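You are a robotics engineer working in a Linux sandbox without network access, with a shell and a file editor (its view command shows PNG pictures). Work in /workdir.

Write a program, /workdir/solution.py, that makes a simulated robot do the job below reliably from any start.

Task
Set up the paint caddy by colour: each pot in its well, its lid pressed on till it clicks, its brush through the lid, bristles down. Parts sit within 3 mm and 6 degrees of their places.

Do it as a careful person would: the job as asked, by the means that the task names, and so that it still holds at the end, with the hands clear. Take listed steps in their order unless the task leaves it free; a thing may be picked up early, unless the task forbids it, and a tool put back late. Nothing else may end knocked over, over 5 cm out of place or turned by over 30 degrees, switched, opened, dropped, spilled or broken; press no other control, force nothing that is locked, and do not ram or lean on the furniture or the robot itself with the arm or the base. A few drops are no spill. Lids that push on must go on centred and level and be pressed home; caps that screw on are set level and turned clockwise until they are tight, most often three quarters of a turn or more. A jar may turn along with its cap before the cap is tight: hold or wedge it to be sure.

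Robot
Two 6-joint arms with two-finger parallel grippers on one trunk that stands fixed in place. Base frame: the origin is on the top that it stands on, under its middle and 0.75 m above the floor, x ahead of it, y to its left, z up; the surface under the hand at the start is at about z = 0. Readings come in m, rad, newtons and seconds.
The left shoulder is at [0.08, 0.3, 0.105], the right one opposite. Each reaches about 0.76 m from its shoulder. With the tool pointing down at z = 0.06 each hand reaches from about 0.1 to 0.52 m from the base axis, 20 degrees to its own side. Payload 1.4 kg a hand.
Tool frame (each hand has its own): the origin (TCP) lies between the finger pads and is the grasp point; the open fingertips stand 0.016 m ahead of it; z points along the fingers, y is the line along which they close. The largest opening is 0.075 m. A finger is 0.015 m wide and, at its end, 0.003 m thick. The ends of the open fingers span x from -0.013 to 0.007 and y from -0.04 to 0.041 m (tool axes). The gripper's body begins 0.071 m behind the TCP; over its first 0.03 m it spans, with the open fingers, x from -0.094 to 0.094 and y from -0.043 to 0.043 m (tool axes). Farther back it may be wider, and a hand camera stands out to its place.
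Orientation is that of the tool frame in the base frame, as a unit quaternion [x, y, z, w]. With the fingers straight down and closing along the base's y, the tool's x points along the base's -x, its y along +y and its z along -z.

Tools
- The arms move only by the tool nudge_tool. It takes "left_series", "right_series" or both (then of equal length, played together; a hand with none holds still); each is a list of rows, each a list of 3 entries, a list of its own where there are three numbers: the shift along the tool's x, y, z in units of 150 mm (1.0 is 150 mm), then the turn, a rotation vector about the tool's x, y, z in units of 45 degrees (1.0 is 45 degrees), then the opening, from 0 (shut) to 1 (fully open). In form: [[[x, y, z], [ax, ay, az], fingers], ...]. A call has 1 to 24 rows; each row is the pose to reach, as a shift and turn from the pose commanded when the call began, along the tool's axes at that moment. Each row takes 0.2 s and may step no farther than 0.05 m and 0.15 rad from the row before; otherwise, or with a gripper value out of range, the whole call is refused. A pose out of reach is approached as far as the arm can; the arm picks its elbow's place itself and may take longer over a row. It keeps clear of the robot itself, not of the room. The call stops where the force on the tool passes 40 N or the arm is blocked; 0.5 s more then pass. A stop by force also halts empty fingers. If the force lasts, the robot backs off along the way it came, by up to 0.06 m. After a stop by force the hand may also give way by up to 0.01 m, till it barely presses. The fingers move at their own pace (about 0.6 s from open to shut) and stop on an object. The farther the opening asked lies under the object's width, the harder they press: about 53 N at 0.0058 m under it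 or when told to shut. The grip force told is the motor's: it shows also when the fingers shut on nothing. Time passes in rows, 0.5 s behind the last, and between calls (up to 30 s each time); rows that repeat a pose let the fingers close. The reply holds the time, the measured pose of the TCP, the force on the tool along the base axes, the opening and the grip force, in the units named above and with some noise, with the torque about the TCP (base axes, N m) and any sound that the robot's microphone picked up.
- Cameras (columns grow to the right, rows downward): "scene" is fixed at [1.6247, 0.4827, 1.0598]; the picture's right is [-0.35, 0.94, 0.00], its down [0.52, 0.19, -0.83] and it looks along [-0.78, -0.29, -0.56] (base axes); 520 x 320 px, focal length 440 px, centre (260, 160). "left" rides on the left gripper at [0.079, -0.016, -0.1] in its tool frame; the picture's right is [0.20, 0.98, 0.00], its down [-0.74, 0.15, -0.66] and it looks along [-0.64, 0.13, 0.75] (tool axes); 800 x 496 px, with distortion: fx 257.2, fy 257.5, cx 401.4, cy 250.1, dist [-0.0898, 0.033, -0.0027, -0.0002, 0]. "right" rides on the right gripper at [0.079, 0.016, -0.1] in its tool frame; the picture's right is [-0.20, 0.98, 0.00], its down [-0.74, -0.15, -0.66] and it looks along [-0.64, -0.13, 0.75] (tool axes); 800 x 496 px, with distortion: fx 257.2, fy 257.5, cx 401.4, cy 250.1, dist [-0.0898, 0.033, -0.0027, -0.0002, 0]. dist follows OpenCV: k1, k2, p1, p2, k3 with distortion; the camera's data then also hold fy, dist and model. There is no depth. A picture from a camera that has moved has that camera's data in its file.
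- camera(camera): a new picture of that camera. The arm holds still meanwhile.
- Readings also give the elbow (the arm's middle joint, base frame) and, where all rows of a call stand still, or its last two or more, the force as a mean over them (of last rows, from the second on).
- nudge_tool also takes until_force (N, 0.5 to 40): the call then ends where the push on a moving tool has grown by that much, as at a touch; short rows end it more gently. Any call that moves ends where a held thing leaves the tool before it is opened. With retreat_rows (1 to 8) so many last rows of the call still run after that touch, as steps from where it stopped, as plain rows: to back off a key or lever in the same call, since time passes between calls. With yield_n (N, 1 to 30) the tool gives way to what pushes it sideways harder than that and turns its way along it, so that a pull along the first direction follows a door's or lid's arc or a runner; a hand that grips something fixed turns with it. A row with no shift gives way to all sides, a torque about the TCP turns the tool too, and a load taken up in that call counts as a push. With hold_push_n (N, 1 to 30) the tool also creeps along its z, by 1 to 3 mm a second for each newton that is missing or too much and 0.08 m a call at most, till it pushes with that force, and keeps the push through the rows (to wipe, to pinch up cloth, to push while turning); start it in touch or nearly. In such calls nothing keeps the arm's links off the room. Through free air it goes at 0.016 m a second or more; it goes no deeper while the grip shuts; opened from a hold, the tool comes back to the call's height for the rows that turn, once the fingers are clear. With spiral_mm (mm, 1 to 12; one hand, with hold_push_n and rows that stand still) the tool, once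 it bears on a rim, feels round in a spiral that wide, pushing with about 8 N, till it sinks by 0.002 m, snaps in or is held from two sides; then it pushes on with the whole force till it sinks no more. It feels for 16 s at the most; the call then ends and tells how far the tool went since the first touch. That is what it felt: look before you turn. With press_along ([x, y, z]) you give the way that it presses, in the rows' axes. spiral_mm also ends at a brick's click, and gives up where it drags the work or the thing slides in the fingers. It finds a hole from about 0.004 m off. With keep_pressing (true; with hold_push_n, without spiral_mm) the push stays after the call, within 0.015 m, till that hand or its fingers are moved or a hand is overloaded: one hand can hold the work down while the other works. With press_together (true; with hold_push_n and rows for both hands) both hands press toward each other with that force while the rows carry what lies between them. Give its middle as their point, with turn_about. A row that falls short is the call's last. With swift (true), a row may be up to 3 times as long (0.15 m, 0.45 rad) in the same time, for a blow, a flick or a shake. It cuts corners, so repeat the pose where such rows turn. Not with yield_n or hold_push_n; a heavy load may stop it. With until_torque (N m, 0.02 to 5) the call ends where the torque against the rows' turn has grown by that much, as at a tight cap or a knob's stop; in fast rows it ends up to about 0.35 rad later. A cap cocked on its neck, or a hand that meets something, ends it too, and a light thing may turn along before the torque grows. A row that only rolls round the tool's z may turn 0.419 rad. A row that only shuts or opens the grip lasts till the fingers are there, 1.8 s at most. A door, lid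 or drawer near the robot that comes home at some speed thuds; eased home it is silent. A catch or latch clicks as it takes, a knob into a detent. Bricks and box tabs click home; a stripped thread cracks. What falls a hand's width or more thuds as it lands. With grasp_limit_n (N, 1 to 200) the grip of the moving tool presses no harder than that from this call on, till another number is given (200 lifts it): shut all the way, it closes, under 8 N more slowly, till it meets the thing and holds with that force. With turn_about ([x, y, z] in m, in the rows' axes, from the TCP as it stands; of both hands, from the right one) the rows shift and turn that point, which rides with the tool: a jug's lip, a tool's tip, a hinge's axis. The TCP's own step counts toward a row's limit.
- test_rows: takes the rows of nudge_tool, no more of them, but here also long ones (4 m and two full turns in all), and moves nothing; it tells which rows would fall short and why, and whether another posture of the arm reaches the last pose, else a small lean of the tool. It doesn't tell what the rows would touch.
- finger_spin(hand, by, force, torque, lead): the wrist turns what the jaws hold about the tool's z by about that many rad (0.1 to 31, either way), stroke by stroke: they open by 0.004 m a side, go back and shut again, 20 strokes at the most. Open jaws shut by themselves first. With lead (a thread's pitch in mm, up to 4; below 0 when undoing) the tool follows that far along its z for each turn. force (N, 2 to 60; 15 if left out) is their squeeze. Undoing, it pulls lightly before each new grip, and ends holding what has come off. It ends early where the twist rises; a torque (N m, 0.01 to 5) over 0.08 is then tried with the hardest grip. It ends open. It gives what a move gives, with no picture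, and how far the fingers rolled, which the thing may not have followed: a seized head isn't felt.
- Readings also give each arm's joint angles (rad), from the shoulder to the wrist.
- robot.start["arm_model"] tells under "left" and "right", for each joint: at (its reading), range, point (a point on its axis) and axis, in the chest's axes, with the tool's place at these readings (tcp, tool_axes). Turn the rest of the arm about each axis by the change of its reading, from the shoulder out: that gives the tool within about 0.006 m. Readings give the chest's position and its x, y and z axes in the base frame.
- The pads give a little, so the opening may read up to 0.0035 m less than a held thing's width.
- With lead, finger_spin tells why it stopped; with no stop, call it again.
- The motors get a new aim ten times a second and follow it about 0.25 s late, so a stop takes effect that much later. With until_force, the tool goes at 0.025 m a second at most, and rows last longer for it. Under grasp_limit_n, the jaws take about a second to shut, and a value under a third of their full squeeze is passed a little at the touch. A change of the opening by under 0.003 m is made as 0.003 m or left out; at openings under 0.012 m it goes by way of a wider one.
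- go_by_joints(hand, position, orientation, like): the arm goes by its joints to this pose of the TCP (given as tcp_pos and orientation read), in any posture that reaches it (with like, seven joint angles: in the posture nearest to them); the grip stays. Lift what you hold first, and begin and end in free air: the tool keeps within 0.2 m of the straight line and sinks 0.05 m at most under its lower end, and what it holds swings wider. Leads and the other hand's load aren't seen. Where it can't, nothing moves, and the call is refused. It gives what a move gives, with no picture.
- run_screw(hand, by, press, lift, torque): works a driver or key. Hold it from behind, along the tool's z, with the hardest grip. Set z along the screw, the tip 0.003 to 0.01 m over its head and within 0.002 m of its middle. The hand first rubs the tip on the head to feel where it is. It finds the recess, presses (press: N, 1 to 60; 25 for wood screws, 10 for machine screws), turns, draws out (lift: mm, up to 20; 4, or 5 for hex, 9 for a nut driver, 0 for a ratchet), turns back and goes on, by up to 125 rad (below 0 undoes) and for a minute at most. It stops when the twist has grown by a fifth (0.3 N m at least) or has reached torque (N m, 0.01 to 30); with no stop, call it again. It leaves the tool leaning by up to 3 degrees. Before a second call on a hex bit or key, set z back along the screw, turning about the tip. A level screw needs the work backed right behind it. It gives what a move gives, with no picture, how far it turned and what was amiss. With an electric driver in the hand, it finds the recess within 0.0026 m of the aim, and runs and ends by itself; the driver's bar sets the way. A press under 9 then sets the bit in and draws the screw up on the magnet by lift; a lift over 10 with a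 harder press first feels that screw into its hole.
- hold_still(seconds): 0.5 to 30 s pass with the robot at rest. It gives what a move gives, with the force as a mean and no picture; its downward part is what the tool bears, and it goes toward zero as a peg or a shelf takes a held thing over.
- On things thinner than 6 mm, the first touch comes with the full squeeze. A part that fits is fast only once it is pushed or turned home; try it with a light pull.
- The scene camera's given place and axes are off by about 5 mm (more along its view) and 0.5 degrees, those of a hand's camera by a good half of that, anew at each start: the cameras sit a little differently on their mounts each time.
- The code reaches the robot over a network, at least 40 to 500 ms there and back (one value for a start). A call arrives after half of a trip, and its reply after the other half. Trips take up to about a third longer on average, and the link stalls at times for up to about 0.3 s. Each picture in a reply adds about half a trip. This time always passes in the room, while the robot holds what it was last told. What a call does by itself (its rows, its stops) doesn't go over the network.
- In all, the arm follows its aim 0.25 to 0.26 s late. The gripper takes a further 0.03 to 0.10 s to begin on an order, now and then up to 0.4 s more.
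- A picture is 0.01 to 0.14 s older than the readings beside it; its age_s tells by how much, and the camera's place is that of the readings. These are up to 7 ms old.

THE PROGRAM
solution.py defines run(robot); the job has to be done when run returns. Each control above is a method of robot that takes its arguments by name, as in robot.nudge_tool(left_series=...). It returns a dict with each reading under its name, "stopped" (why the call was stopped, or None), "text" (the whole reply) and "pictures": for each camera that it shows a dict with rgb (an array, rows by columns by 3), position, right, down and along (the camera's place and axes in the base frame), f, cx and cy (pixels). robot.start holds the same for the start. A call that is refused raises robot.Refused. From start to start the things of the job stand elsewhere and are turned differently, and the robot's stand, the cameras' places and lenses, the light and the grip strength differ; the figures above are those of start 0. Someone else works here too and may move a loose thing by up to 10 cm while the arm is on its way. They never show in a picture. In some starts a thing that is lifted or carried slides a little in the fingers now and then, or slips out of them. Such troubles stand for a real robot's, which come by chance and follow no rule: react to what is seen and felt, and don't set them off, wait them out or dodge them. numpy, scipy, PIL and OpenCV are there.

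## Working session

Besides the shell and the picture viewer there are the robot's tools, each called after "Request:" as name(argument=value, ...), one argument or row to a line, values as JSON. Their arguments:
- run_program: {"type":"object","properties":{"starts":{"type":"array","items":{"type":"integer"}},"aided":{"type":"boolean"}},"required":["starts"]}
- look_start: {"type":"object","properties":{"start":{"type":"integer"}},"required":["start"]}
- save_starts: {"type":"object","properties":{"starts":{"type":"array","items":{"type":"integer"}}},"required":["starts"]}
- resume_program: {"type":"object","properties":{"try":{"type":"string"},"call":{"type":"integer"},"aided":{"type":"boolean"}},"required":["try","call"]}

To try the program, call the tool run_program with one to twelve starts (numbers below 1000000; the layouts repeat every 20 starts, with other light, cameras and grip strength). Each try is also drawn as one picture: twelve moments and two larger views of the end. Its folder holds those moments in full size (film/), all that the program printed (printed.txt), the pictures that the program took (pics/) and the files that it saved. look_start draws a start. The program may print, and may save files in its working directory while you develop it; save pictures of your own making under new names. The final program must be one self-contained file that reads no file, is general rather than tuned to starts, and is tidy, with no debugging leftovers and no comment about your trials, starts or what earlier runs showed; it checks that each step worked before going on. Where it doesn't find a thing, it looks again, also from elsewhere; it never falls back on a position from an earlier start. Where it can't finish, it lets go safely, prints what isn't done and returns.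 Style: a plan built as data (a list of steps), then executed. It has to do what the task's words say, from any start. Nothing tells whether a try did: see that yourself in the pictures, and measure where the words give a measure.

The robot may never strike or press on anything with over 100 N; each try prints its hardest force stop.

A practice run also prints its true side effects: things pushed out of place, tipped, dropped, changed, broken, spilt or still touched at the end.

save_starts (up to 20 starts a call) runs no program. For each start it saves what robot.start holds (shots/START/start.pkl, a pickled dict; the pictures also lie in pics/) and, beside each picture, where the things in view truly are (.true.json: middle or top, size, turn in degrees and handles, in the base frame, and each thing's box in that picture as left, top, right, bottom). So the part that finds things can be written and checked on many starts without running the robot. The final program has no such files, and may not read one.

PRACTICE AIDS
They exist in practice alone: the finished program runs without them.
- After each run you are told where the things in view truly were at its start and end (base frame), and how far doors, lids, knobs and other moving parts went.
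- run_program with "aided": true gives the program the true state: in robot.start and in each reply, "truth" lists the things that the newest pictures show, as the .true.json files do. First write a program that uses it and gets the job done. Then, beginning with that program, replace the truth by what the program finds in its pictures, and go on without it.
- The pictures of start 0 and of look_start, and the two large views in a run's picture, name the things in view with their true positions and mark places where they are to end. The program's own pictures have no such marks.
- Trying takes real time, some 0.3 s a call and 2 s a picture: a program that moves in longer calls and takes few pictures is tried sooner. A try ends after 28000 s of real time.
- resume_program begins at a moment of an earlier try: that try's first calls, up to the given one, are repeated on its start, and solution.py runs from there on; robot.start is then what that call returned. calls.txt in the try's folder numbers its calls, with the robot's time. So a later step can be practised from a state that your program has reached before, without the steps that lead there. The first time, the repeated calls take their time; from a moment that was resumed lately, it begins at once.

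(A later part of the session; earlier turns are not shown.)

View /workdir/v.png

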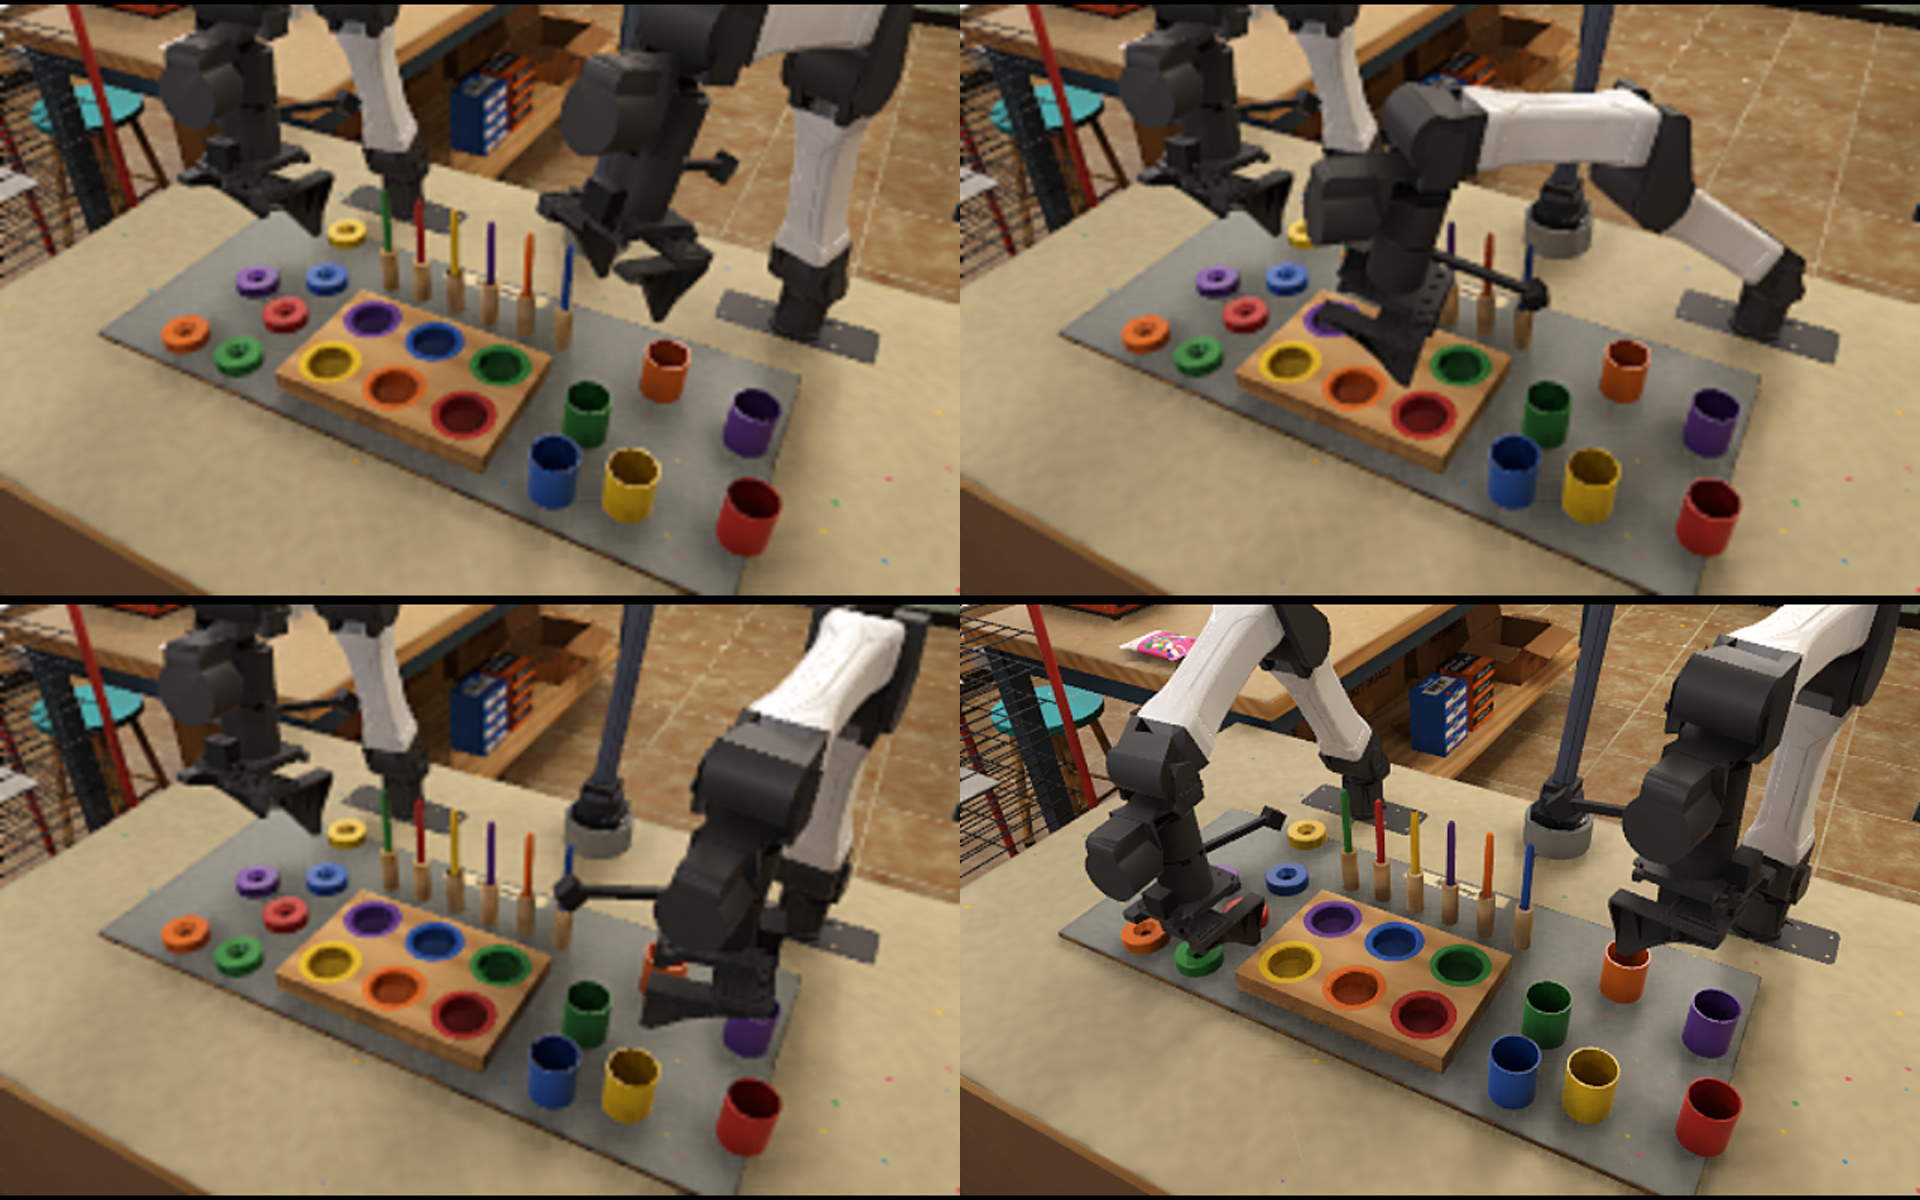

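View /workdir/v2.png

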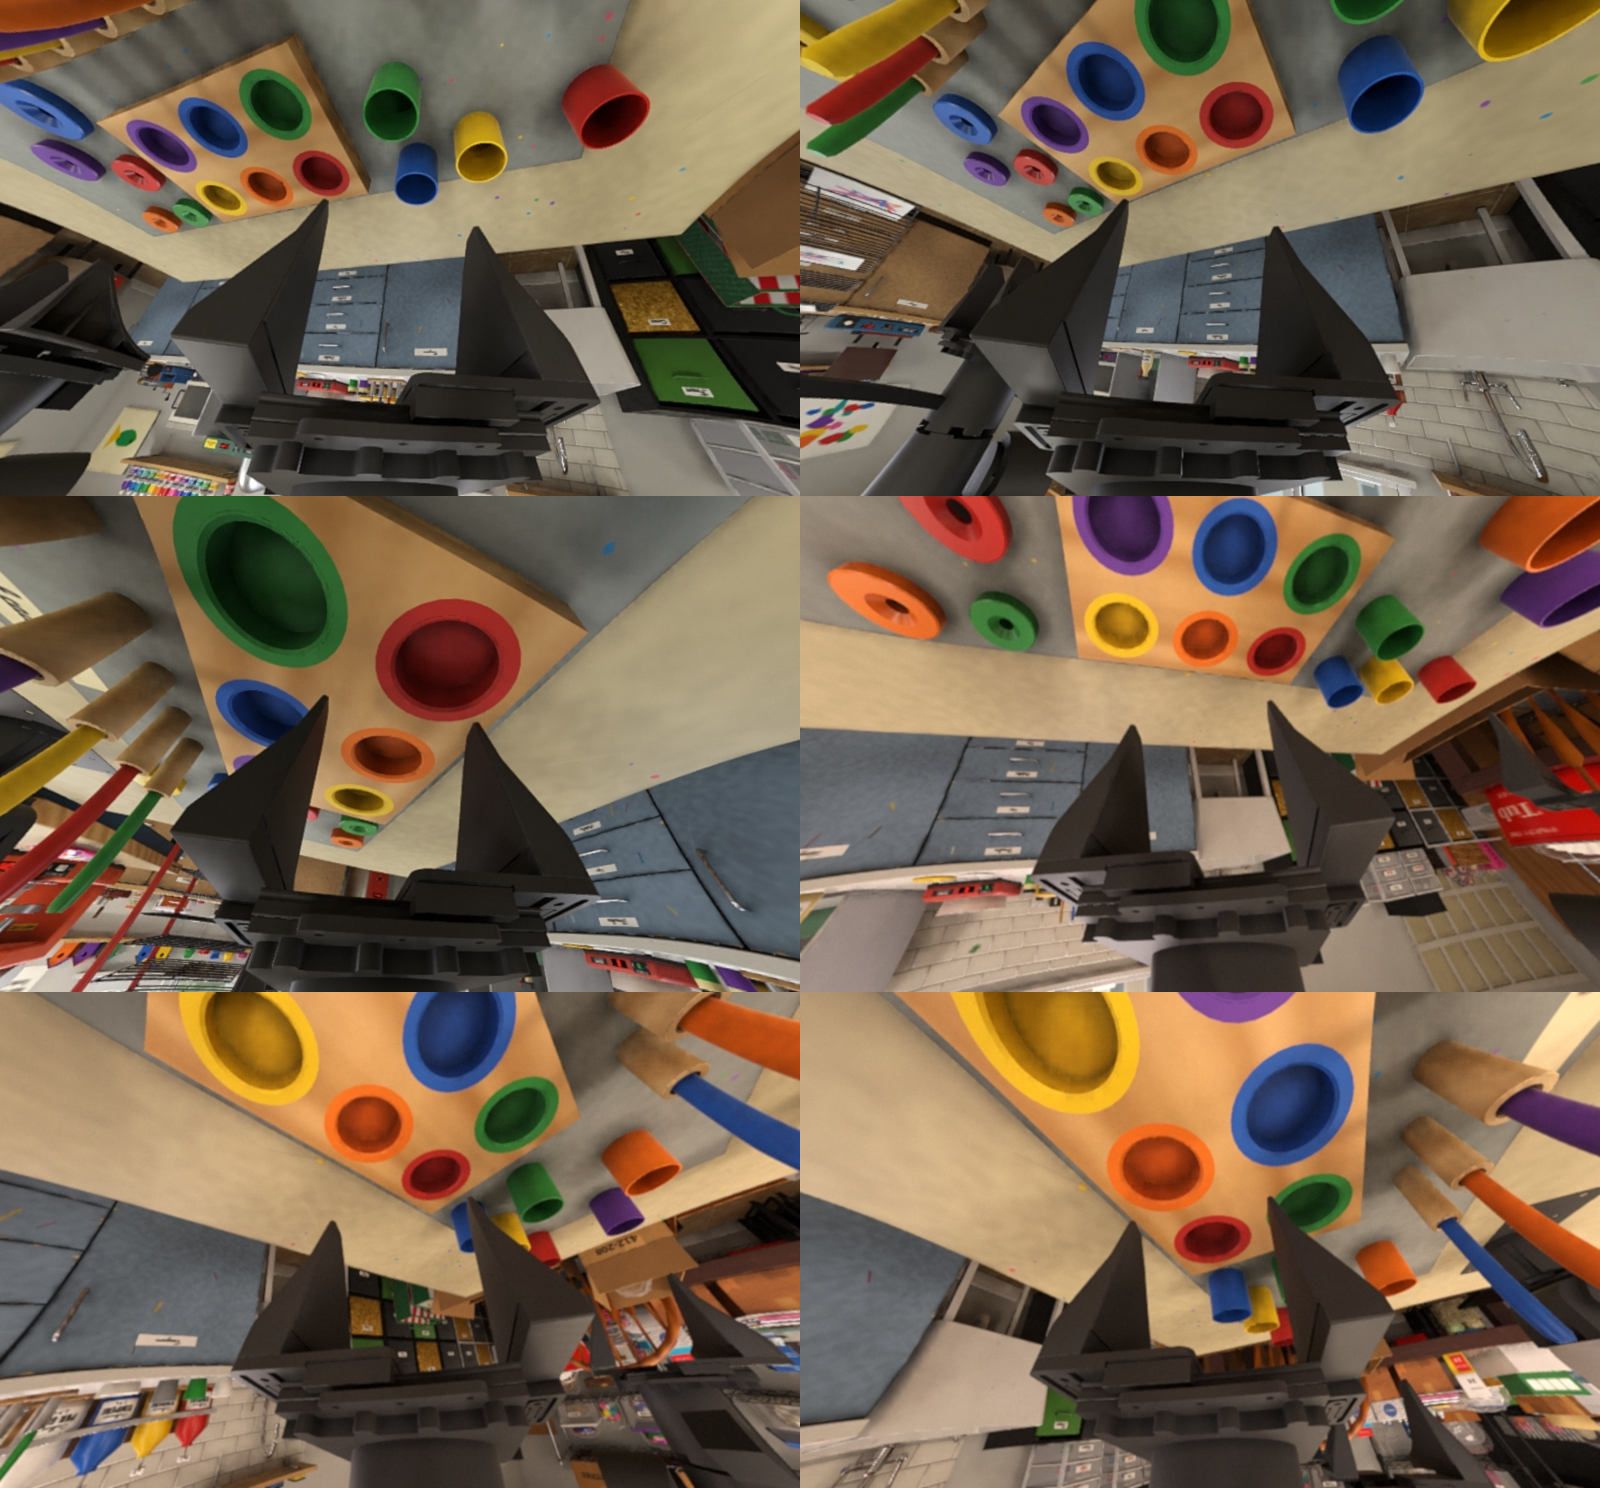

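```bash
cd /workdir/dev; cat > geo.py <<'E'
import numpy as np, cv2, pickle
from scipy.spatial.transform import Rotation as Rot
from scipy.optimize import least_squares
from scipy.ndimage import map_coordinates
def rot(v): return Rot.from_rotvec(v).as_matrix()
class Cam:
    def __init__(s,p):
        s.rgb=p['rgb']; s.t=np.array(p['position'],float)
        s.R=Rot.from_matrix(np.array([p['right'],p['down'],p['along']]).T).as_matrix()
        s.K=np.array([[p['f'],0,p['cx']],[0,p.get('fy',p['f']),p['cy']],[0,0,1.]])
        s.d=np.array(p.get('dist',np.zeros(5)),float)
    def proj(s,P,R=None,t=None):
        R=s.R if R is None else R; t=s.t if t is None else t
        X=(P-t)@R; z=np.maximum(X[...,2],1e-3); x=X[...,0]/z; y=X[...,1]/z
        r2=x*x+y*y; k1,k2,p1,p2,k3=s.d
        f=1+r2*(k1+r2*(k2+r2*k3))
        xd=x*f+2*p1*x*y+p2*(r2+2*x*x); yd=y*f+p1*(r2+2*y*y)+2*p2*x*y
        return np.stack([xd*s.K[0,0]+s.K[0,2],yd*s.K[1,1]+s.K[1,2]],-1)
    def rays(s,uv):
        n=cv2.undistortPointsIter(np.asarray(uv,float).reshape(-1,1,2),s.K,s.d,None,None,(3,50,1e-9)).reshape(-1,2)
        return np.c_[n,np.ones(len(n))]
    def ortho(s,z,x0,x1,y0,y1,res=0.0005):
        xs=np.arange(x1,x0,-res); ys=np.arange(y1,y0,-res)
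        P=np.stack(np.broadcast_arrays(xs[:,None],ys[None,:],z),-1)
        uv=s.proj(P).astype(np.float32)
        return cv2.remap(s.rgb,uv[...,0],uv[...,1],cv2.INTER_CUBIC)
E
python3 - <<'E'
from geo import *
st,log=pickle.load(open('../runs/003_start7/log.pkl','rb'))
pics=[(t,r) for t,r in log if t[0]=='cam']
for i,(t,r) in enumerate(pics): print(i,t)
a=Cam(pics[6][1]['pictures']['left']).rgb; b=Cam(pics[18][1]['pictures']['right']).rgb; c=pics[9][1]['pictures']['left']['rgb']
up=lambda im,x,y,w,h,f: cv2.resize(im[y:y+h,x:x+w,::-1],None,fx=f,fy=f,interpolation=cv2.INTER_CUBIC)
cv2.imwrite('../v.png',np.vstack([up(a,150,0,400,240,4),up(b,50,20,400,200,4)]))
for i,(t,r) in enumerate(pics):
    if t[1]!='scene': print(i,cv2.cvtColor(r['pictures'][t[1]]['rgb'],cv2.COLOR_RGB2HSV).reshape(-1,3).mean(0))
E
```

```text
0 ('cam', 'left')
1 ('cam', 'right')
2 ('cam', 'left')
3 ('cam', 'left')
4 ('cam', 'left')
5 ('cam', 'left')
6 ('cam', 'left')
7 ('cam', 'left')
8 ('cam', 'left')
9 ('cam', 'left')
10 ('cam', 'left')
11 ('cam', 'left')
12 ('cam', 'scene')
13 ('cam', 'right')
14 ('cam', 'right')
15 ('cam', 'right')
16 ('cam', 'right')
17 ('cam', 'right')
18 ('cam', 'right')
19 ('cam', 'scene')
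0 [ 29.82092238  89.22954637 115.33489415]
1 [ 29.89574093  93.86673135 130.57917591]
2 [ 29.72890121  75.08570817 106.75256048]
3 [ 31.16948085  76.58293095 105.60071573]
4 [ 34.31865927  78.4247253  123.33188004]
5 [ 34.06919859  82.02918599 122.01989163]
6 [ 31.00348034  89.06210685 110.04619204]
7 [ 30.89333669  75.25053427 119.21171119]
8 [ 34.32358115  87.35597026 103.8687248 ]
9 [ 34.28830897  87.86715726 100.1390373 ]
10 [ 27.21320565  78.21699093 122.66961946]
11 [ 27.48130292  76.15576865 104.02332409]
13 [ 29.72591482  98.19980847 127.61025202]
14 [ 29.64575857 101.66815776 127.21911542]
15 [ 27.39556452 105.39845262 142.14434728]
16 [ 30.97817792 104.46814264 126.618188  ]
17 [ 33.99350806  95.61922127 139.35962198]
18 [ 35.31807964  93.53839718 134.55263861]
```

View /workdir/v.png

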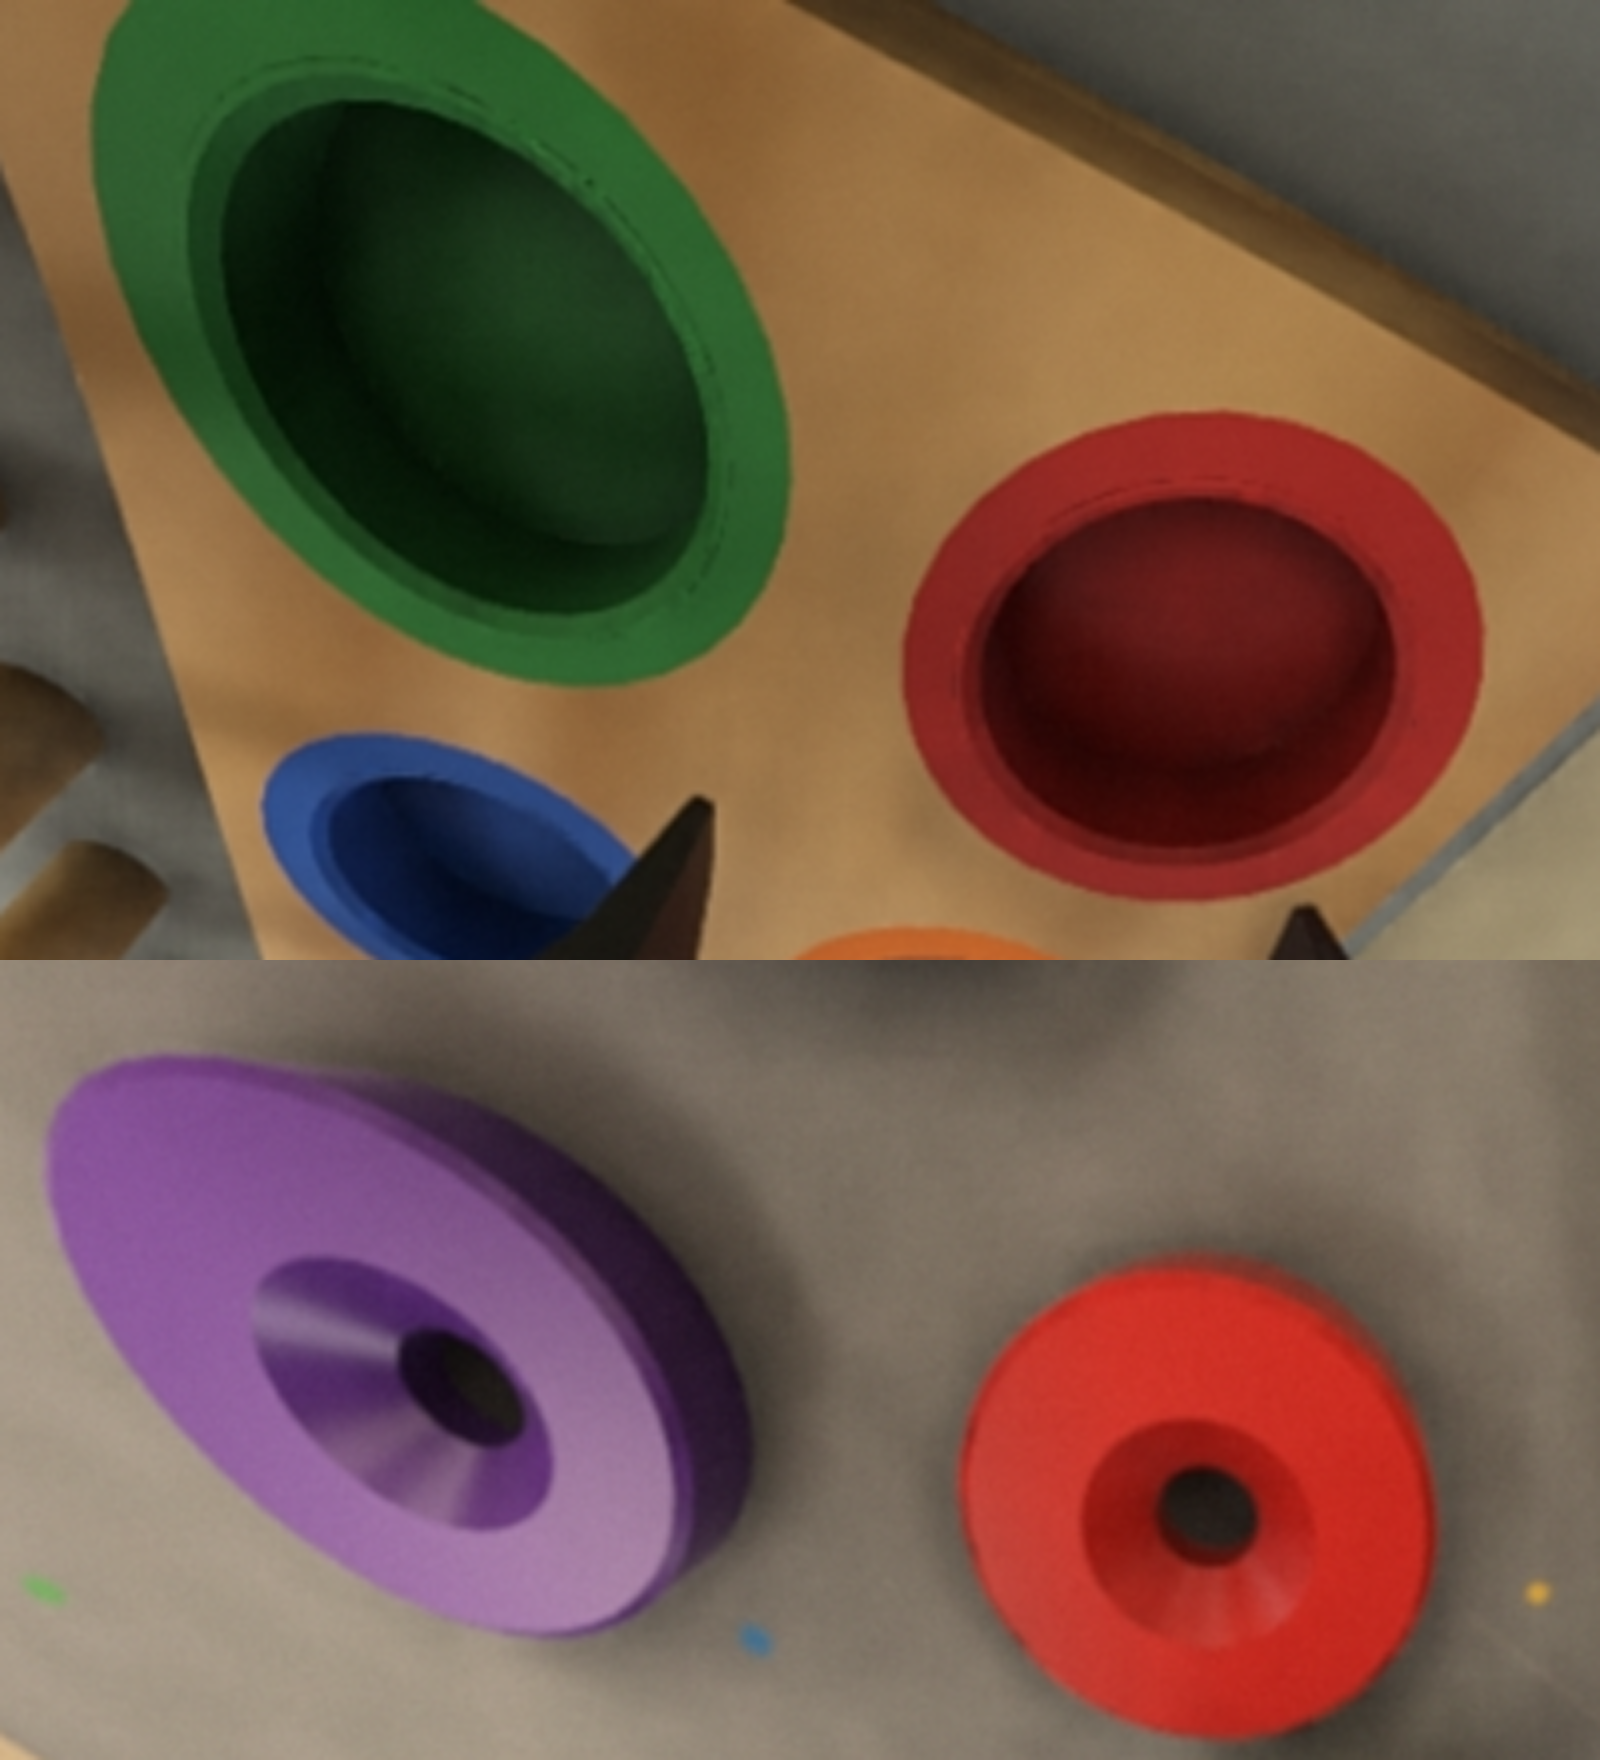

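```bash
cd /workdir/dev; python3 - <<'E'
from geo import *
ims=[];plots=[]
for s in range(20):
    st=pickle.load(open(f'../shots/{s}/start.pkl','rb'))
    for c in ['left','right']:
        im=st['pictures'][c]['rgb']
        t=cv2.resize(im[:300,:,::-1],None,fx=0.5,fy=0.5,interpolation=cv2.INTER_AREA).copy()
        cv2.putText(t,f'{s}{c[0]}',(5,140),0,0.6,(255,255,255),2)
        ims.append(t)
        sub=cv2.GaussianBlur(im,(0,0),1)[:230]
        hsv=cv2.cvtColor(sub.astype(np.float32)/255,cv2.COLOR_RGB2HSV).reshape(-1,3)
        px=sub.reshape(-1,3)
        ok=hsv[:,2]>0.25
        h=(hsv[ok,0]+30)%360; sat=hsv[ok,1]
        hx=np.where(h<100,h*2.4,240+(h-100)*0.6).astype(int); sy=(149-sat*149).astype(int)
        H=np.zeros((150,400)); np.add.at(H,(sy,hx),1)
        P=np.zeros((150,400,3),np.uint8); P[sy,hx]=px[ok][:,::-1]
        P[H<3]=0
        for hh in [0,10,20,30,40,50,60]: P[-6:,int((hh+30)*2.4)]=255
        P[0]=128;P[:,0]=128;P[75,::8]=200
        cv2.putText(P,f'{s}{c[0]}',(350,140),0,0.6,(255,255,255),1)
        plots.append(P)
cv2.imwrite('../v.png',np.vstack([np.hstack(ims[i*4:i*4+4]) for i in range(10)]))
cv2.imwrite('../v2.png',np.vstack([np.hstack(plots[i*4:i*4+4]) for i in range(10)]))
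E
```

```text
(no output)
```

View /workdir/v.png

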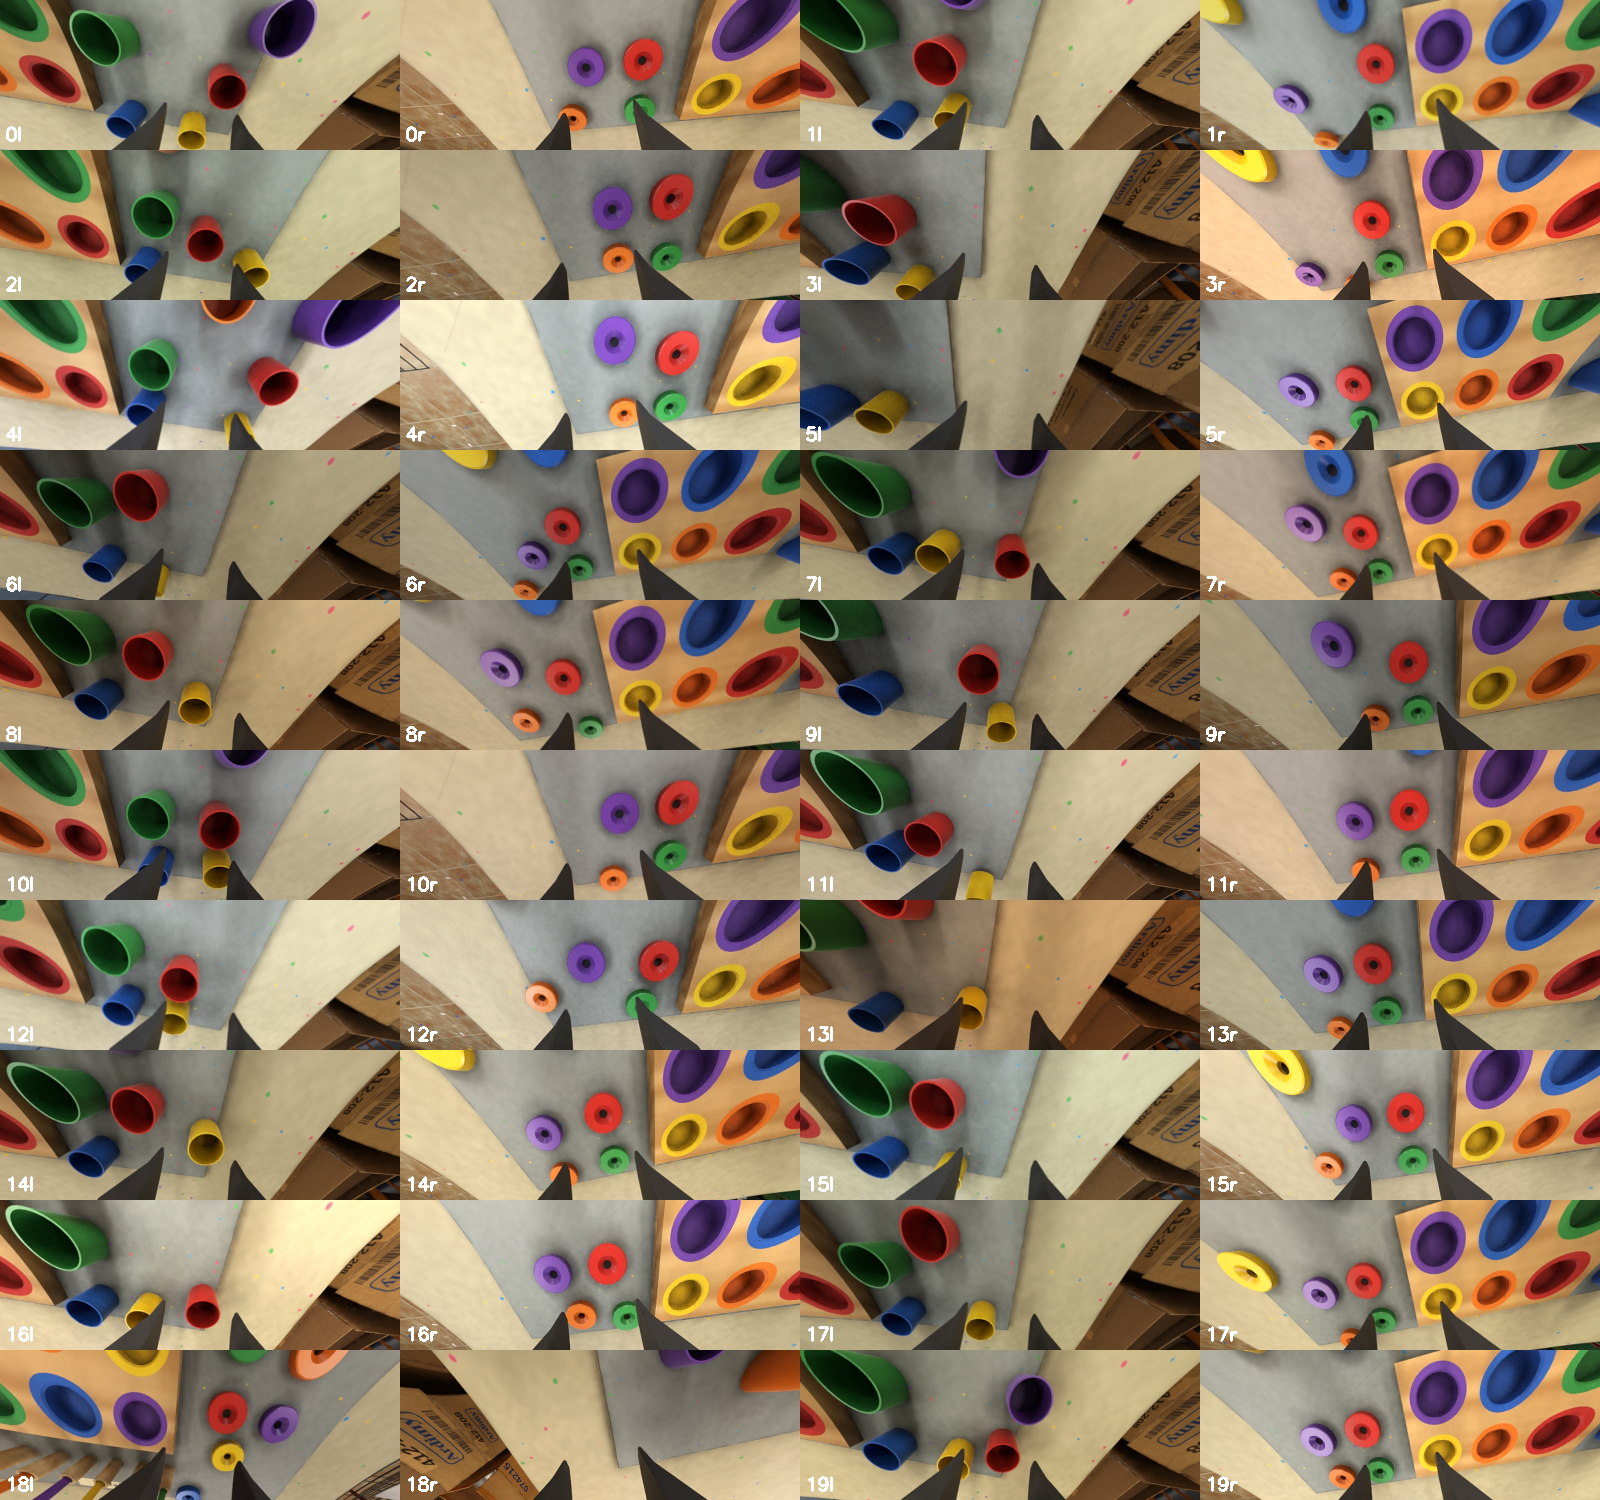

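View /workdir/v2.png

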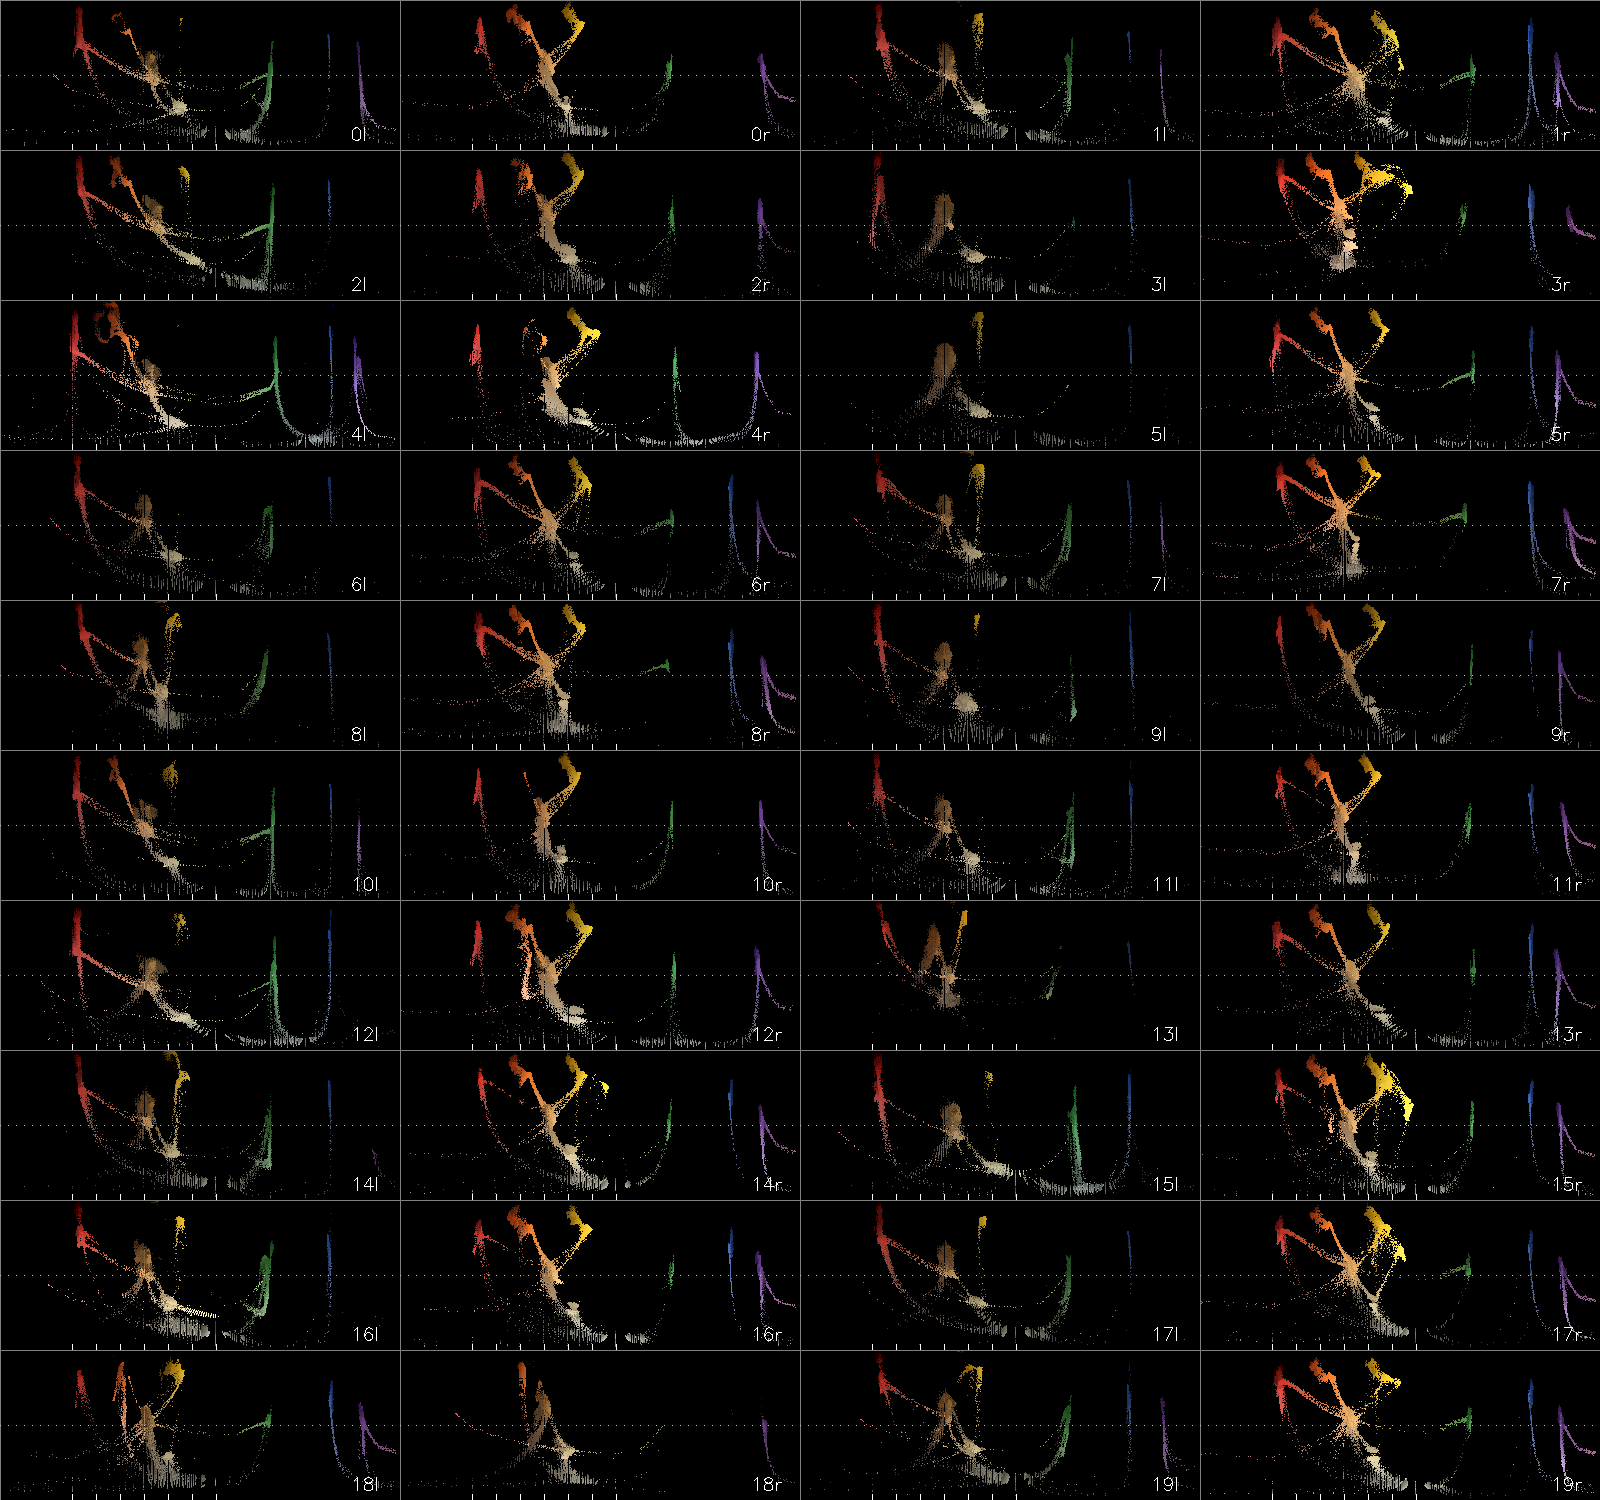

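```bash
cd /workdir/dev; python3 - <<'E'
from geo import *
st,log=pickle.load(open('../runs/003_start7/log.pkl','rb'))
pics=[(t,r) for t,r in log if t[0]=='cam' and t[1]!='scene']
for t,r in pics:
    im=r['pictures'][t[1]]['rgb'].astype(float); g=im[400:470,320:480].reshape(-1,3).mean(0); print(t[1],g.round(1),(g/g[1]).round(3))
import json
for s in range(20):
    st=pickle.load(open(f'../shots/{s}/start.pkl','rb'))
    o=[]
    for c in ['left','right']:
        p=st['pictures'][c]; im=p['rgb'].astype(float); g=im[400:470,320:480].reshape(-1,3).mean(0)
        # mat: low saturation pixels in the upper part
        x=im[:200].reshape(-1,3)/g*g[1]; sat=1-x.min(1)/np.maximum(x.max(1),1); m=np.median(x[(sat<0.14)&(x.max(1)>60)],0)
        o.append(f"{c} {g[1]:.0f} {(g/g[1]).round(3)[[0,2]]} mat {(m/m[1]).round(3)[[0,2]]} {p['cx']} {p['cy']} {p['fy']}")
    print(s,*o, st['pictures']['left']['dist'][:2])
E
```

```text
left [45.3 42.5 38.9] [1.066 1.    0.916]
right [55.9 48.3 43.8] [1.156 1.    0.906]
left [41.6 38.9 35.6] [1.069 1.    0.916]
left [30.7 28.4 25.3] [1.084 1.    0.893]
left [32.9 30.4 26.7] [1.082 1.    0.879]
left [29.7 27.1 23.5] [1.097 1.    0.869]
left [26.8 24.1 20.8] [1.112 1.    0.863]
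left [41.5 38.6 35. ] [1.076 1.    0.906]
left [43.8 41.4 38.5] [1.056 1.    0.929]
left [41.9 39.7 36.9] [1.057 1.    0.93 ]
left [47.1 44.9 43.6] [1.05  1.    0.971]
left [40.5 38.2 36.2] [1.061 1.    0.947]
right [62.4 54.5 50. ] [1.145 1.    0.918]
right [52.1 44.7 40. ] [1.166 1.    0.896]
right [54.9 47.1 42.6] [1.165 1.    0.903]
right [51.  43.6 39.2] [1.168 1.    0.898]
right [57.4 49.9 45.6] [1.15  1.    0.914]
right [52.7 45.6 41.4] [1.156 1.    0.908]
0 left 48 [1.027 0.935] mat [0.953 0.97 ] 401.4 250.1 257.5 right 52 [1.071 0.952] mat [0.959 0.951] 401.4 250.1 257.5 [-0.0898  0.033 ]
1 left 48 [1.023 0.945] mat [0.969 0.972] 401.4 250.1 257.5 right 61 [0.997 1.011] mat [0.977 0.951] 401.4 250.1 257.5 [-0.0898  0.033 ]
2 left 48 [0.992 0.926] mat [0.962 0.974] 401.4 250.1 257.5 right 41 [1.073 0.936] mat [0.932 0.999] 401.4 250.1 257.5 [-0.0898  0.033 ]
3 left 41 [1.05  0.953] mat [0.953 0.986] 401.4 250.1 257.5 right 51 [1.211 0.877] mat [0.933 1.   ] 401.4 250.1 257.5 [-0.0898  0.033 ]
4 left 53 [1.001 1.054] mat [0.97  0.963] 401.4 250.1 257.5 right 60 [1.002 1.015] mat [0.953 0.969] 401.4 250.1 257.5 [-0.0898  0.033 ]
5 left 38 [1.028 0.983] mat [0.961 0.958] 401.4 250.1 257.5 right 48 [1.049 0.971] mat [0.941 1.011] 401.4 250.1 257.5 [-0.0898  0.033 ]
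6 left 36 [1.035 0.956] mat [0.976 0.975] 401.4 250.1 257.5 right 43 [1.031 1.001] mat [0.962 0.958] 401.4 250.1 257.5 [-0.0898  0.033 ]
7 left 35 [1.067 0.92 ] mat [0.946 0.989] 401.4 250.1 257.5 right 54 [1.144 0.916] mat [0.96  0.961] 401.4 250.1 257.5 [-0.0898  0.033 ]
8 left 40 [1.129 0.883] mat [0.965 0.974] 401.4 250.1 257.5 right 46 [1.099 0.931] mat [0.959 0.966] 401.4 250.1 257.5 [-0.0898  0.033 ]
9 left 36 [1.06  0.963] mat [0.952 0.974] 401.4 250.1 257.5 right 30 [1.07  0.932] mat [0.934 1.006] 401.4 250.1 257.5 [-0.0898  0.033 ]
10 left 43 [1.044 1.001] mat [0.95  0.974] 401.4 250.1 257.5 right 36 [1.102 0.957] mat [0.934 0.999] 401.4 250.1 257.5 [-0.0898  0.033 ]
11 left 43 [1.044 0.979] mat [0.958 0.97 ] 401.4 250.1 257.5 right 48 [1.128 0.952] mat [0.944 0.967] 401.4 250.1 257.5 [-0.0898  0.033 ]
12 left 55 [0.964 0.969] mat [0.997 0.998] 401.4 250.1 257.5 right 56 [1.017 1.015] mat [0.957 0.965] 401.4 250.1 257.5 [-0.0898  0.033 ]
13 left 33 [1.283 0.786] mat [0.919 1.02 ] 401.4 250.1 257.5 right 39 [1.025 0.995] mat [0.955 0.97 ] 401.4 250.1 257.5 [-0.0898  0.033 ]
14 left 44 [1.06  0.923] mat [0.961 0.98 ] 401.4 250.1 257.5 right 47 [1.07  0.919] mat [0.947 0.994] 401.4 250.1 257.5 [-0.0898  0.033 ]
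15 left 52 [0.975 0.99 ] mat [0.974 0.967] 401.4 250.1 257.5 right 52 [1.043 0.984] mat [0.965 0.95 ] 401.4 250.1 257.5 [-0.0898  0.033 ]
16 left 50 [1.062 0.934] mat [0.958 0.963] 401.4 250.1 257.5 right 43 [1.05  0.964] mat [0.953 0.971] 401.4 250.1 257.5 [-0.0898  0.033 ]
17 left 49 [1.03 0.94] mat [0.98 0.96] 401.4 250.1 257.5 right 57 [1.05  0.939] mat [0.971 0.952] 401.4 250.1 257.5 [-0.0898  0.033 ]
18 left 32 [1.079 0.933] mat [0.96  0.976] 401.4 250.1 257.5 right 41 [1.075 0.926] mat [0.968 0.974] 401.4 250.1 257.5 [-0.0898  0.033 ]
19 left 49 [1.058 0.892] mat [0.961 0.976] 401.4 250.1 257.5 right 58 [1.047 0.95 ] mat [0.961 0.965] 401.4 250.1 257.5 [-0.0898  0.033 ]
```

```bash
cd /workdir/dev; cat >> geo.py <<'E'

COL=['red','orange','yellow','green','blue','purple']
def balance(rgb):
    g=rgb[400:470,320:480].reshape(-1,3).mean(0)*[0.96,1,0.975]
    return rgb.astype(np.float32)*(g[1]/g).astype(np.float32)
def masks(im):
    hsv=cv2.cvtColor(cv2.GaussianBlur(im,(0,0),0.8)/255,cv2.COLOR_RGB2HSV)
    h,s,v=hsv[...,0],hsv[...,1],hsv[...,2]
    h=np.where(h>330,h-360,h)
    ok=v>0.05
    return dict(red=ok&(h<9)&(s>0.35),orange=ok&(h>10)&(h<26)&(s>0.62),yellow=ok&(h>38)&(h<66)&(s>0.55),green=ok&(h>95)&(h<165)&(s>0.22),blue=ok&(h>200)&(h<238)&(s>0.3),purple=ok&(h>248)&(h<300)&(s>0.2))
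def basis(n):
    n=np.asarray(n,float); u=np.cross(n,[0,1,0.] if abs(n[1])<.9 else [1,0,0.]); u/=np.linalg.norm(u); return u,np.cross(n,u)
def circ(c,r,n=(0,0,1),k=72):
    u,v=basis(n); a=np.arange(k)*2*np.pi/k
    rad=np.cos(a)[:,None]*u+np.sin(a)[:,None]*v
    return np.asarray(c)+r*rad, rad
E
cat > cal1.py <<'E'
from geo import *
import json
st,log=pickle.load(open('../runs/003_start7/log.pkl','rb'))
pics=[(t[1],r) for t,r in log if t[0]=='cam' and t[1]!='scene']
out=[]
for i in [2,3,6,12]:
    c=Cam(pics[i][1]['pictures'][pics[i][0]]); M=masks(balance(c.rgb))
    im=np.zeros_like(c.rgb)
    for k,col in zip(COL,[(255,0,0),(255,128,0),(255,255,0),(0,255,0),(0,0,255),(160,0,255)]): im[M[k]]=col
    out.append(im[:300,:,::-1])
cv2.imwrite('../v.png',np.vstack([np.hstack(out[:2]),np.hstack(out[2:])]))
o=[]
for s in [7,12]:
    st=pickle.load(open(f'../shots/{s}/start.pkl','rb'))
    c=Cam(st['pictures']['scene']); im=c.ortho(0.035,0.25,0.55,-0.25,0.15).copy()
    for x in np.arange(0.25,0.55,0.05): im[min(599,int((0.55-x)/0.0005))]=255
    for y in np.arange(-0.25,0.15,0.05): im[:,min(799,int((0.15-y)/0.0005))]=255
    o.append(im[:600,:800,::-1])
cv2.imwrite('../v.png',np.vstack([np.hstack(out[:2]),np.hstack(out[2:]),np.hstack(o)]))
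E
python3 cal1.py
```

```text
(no output)
```

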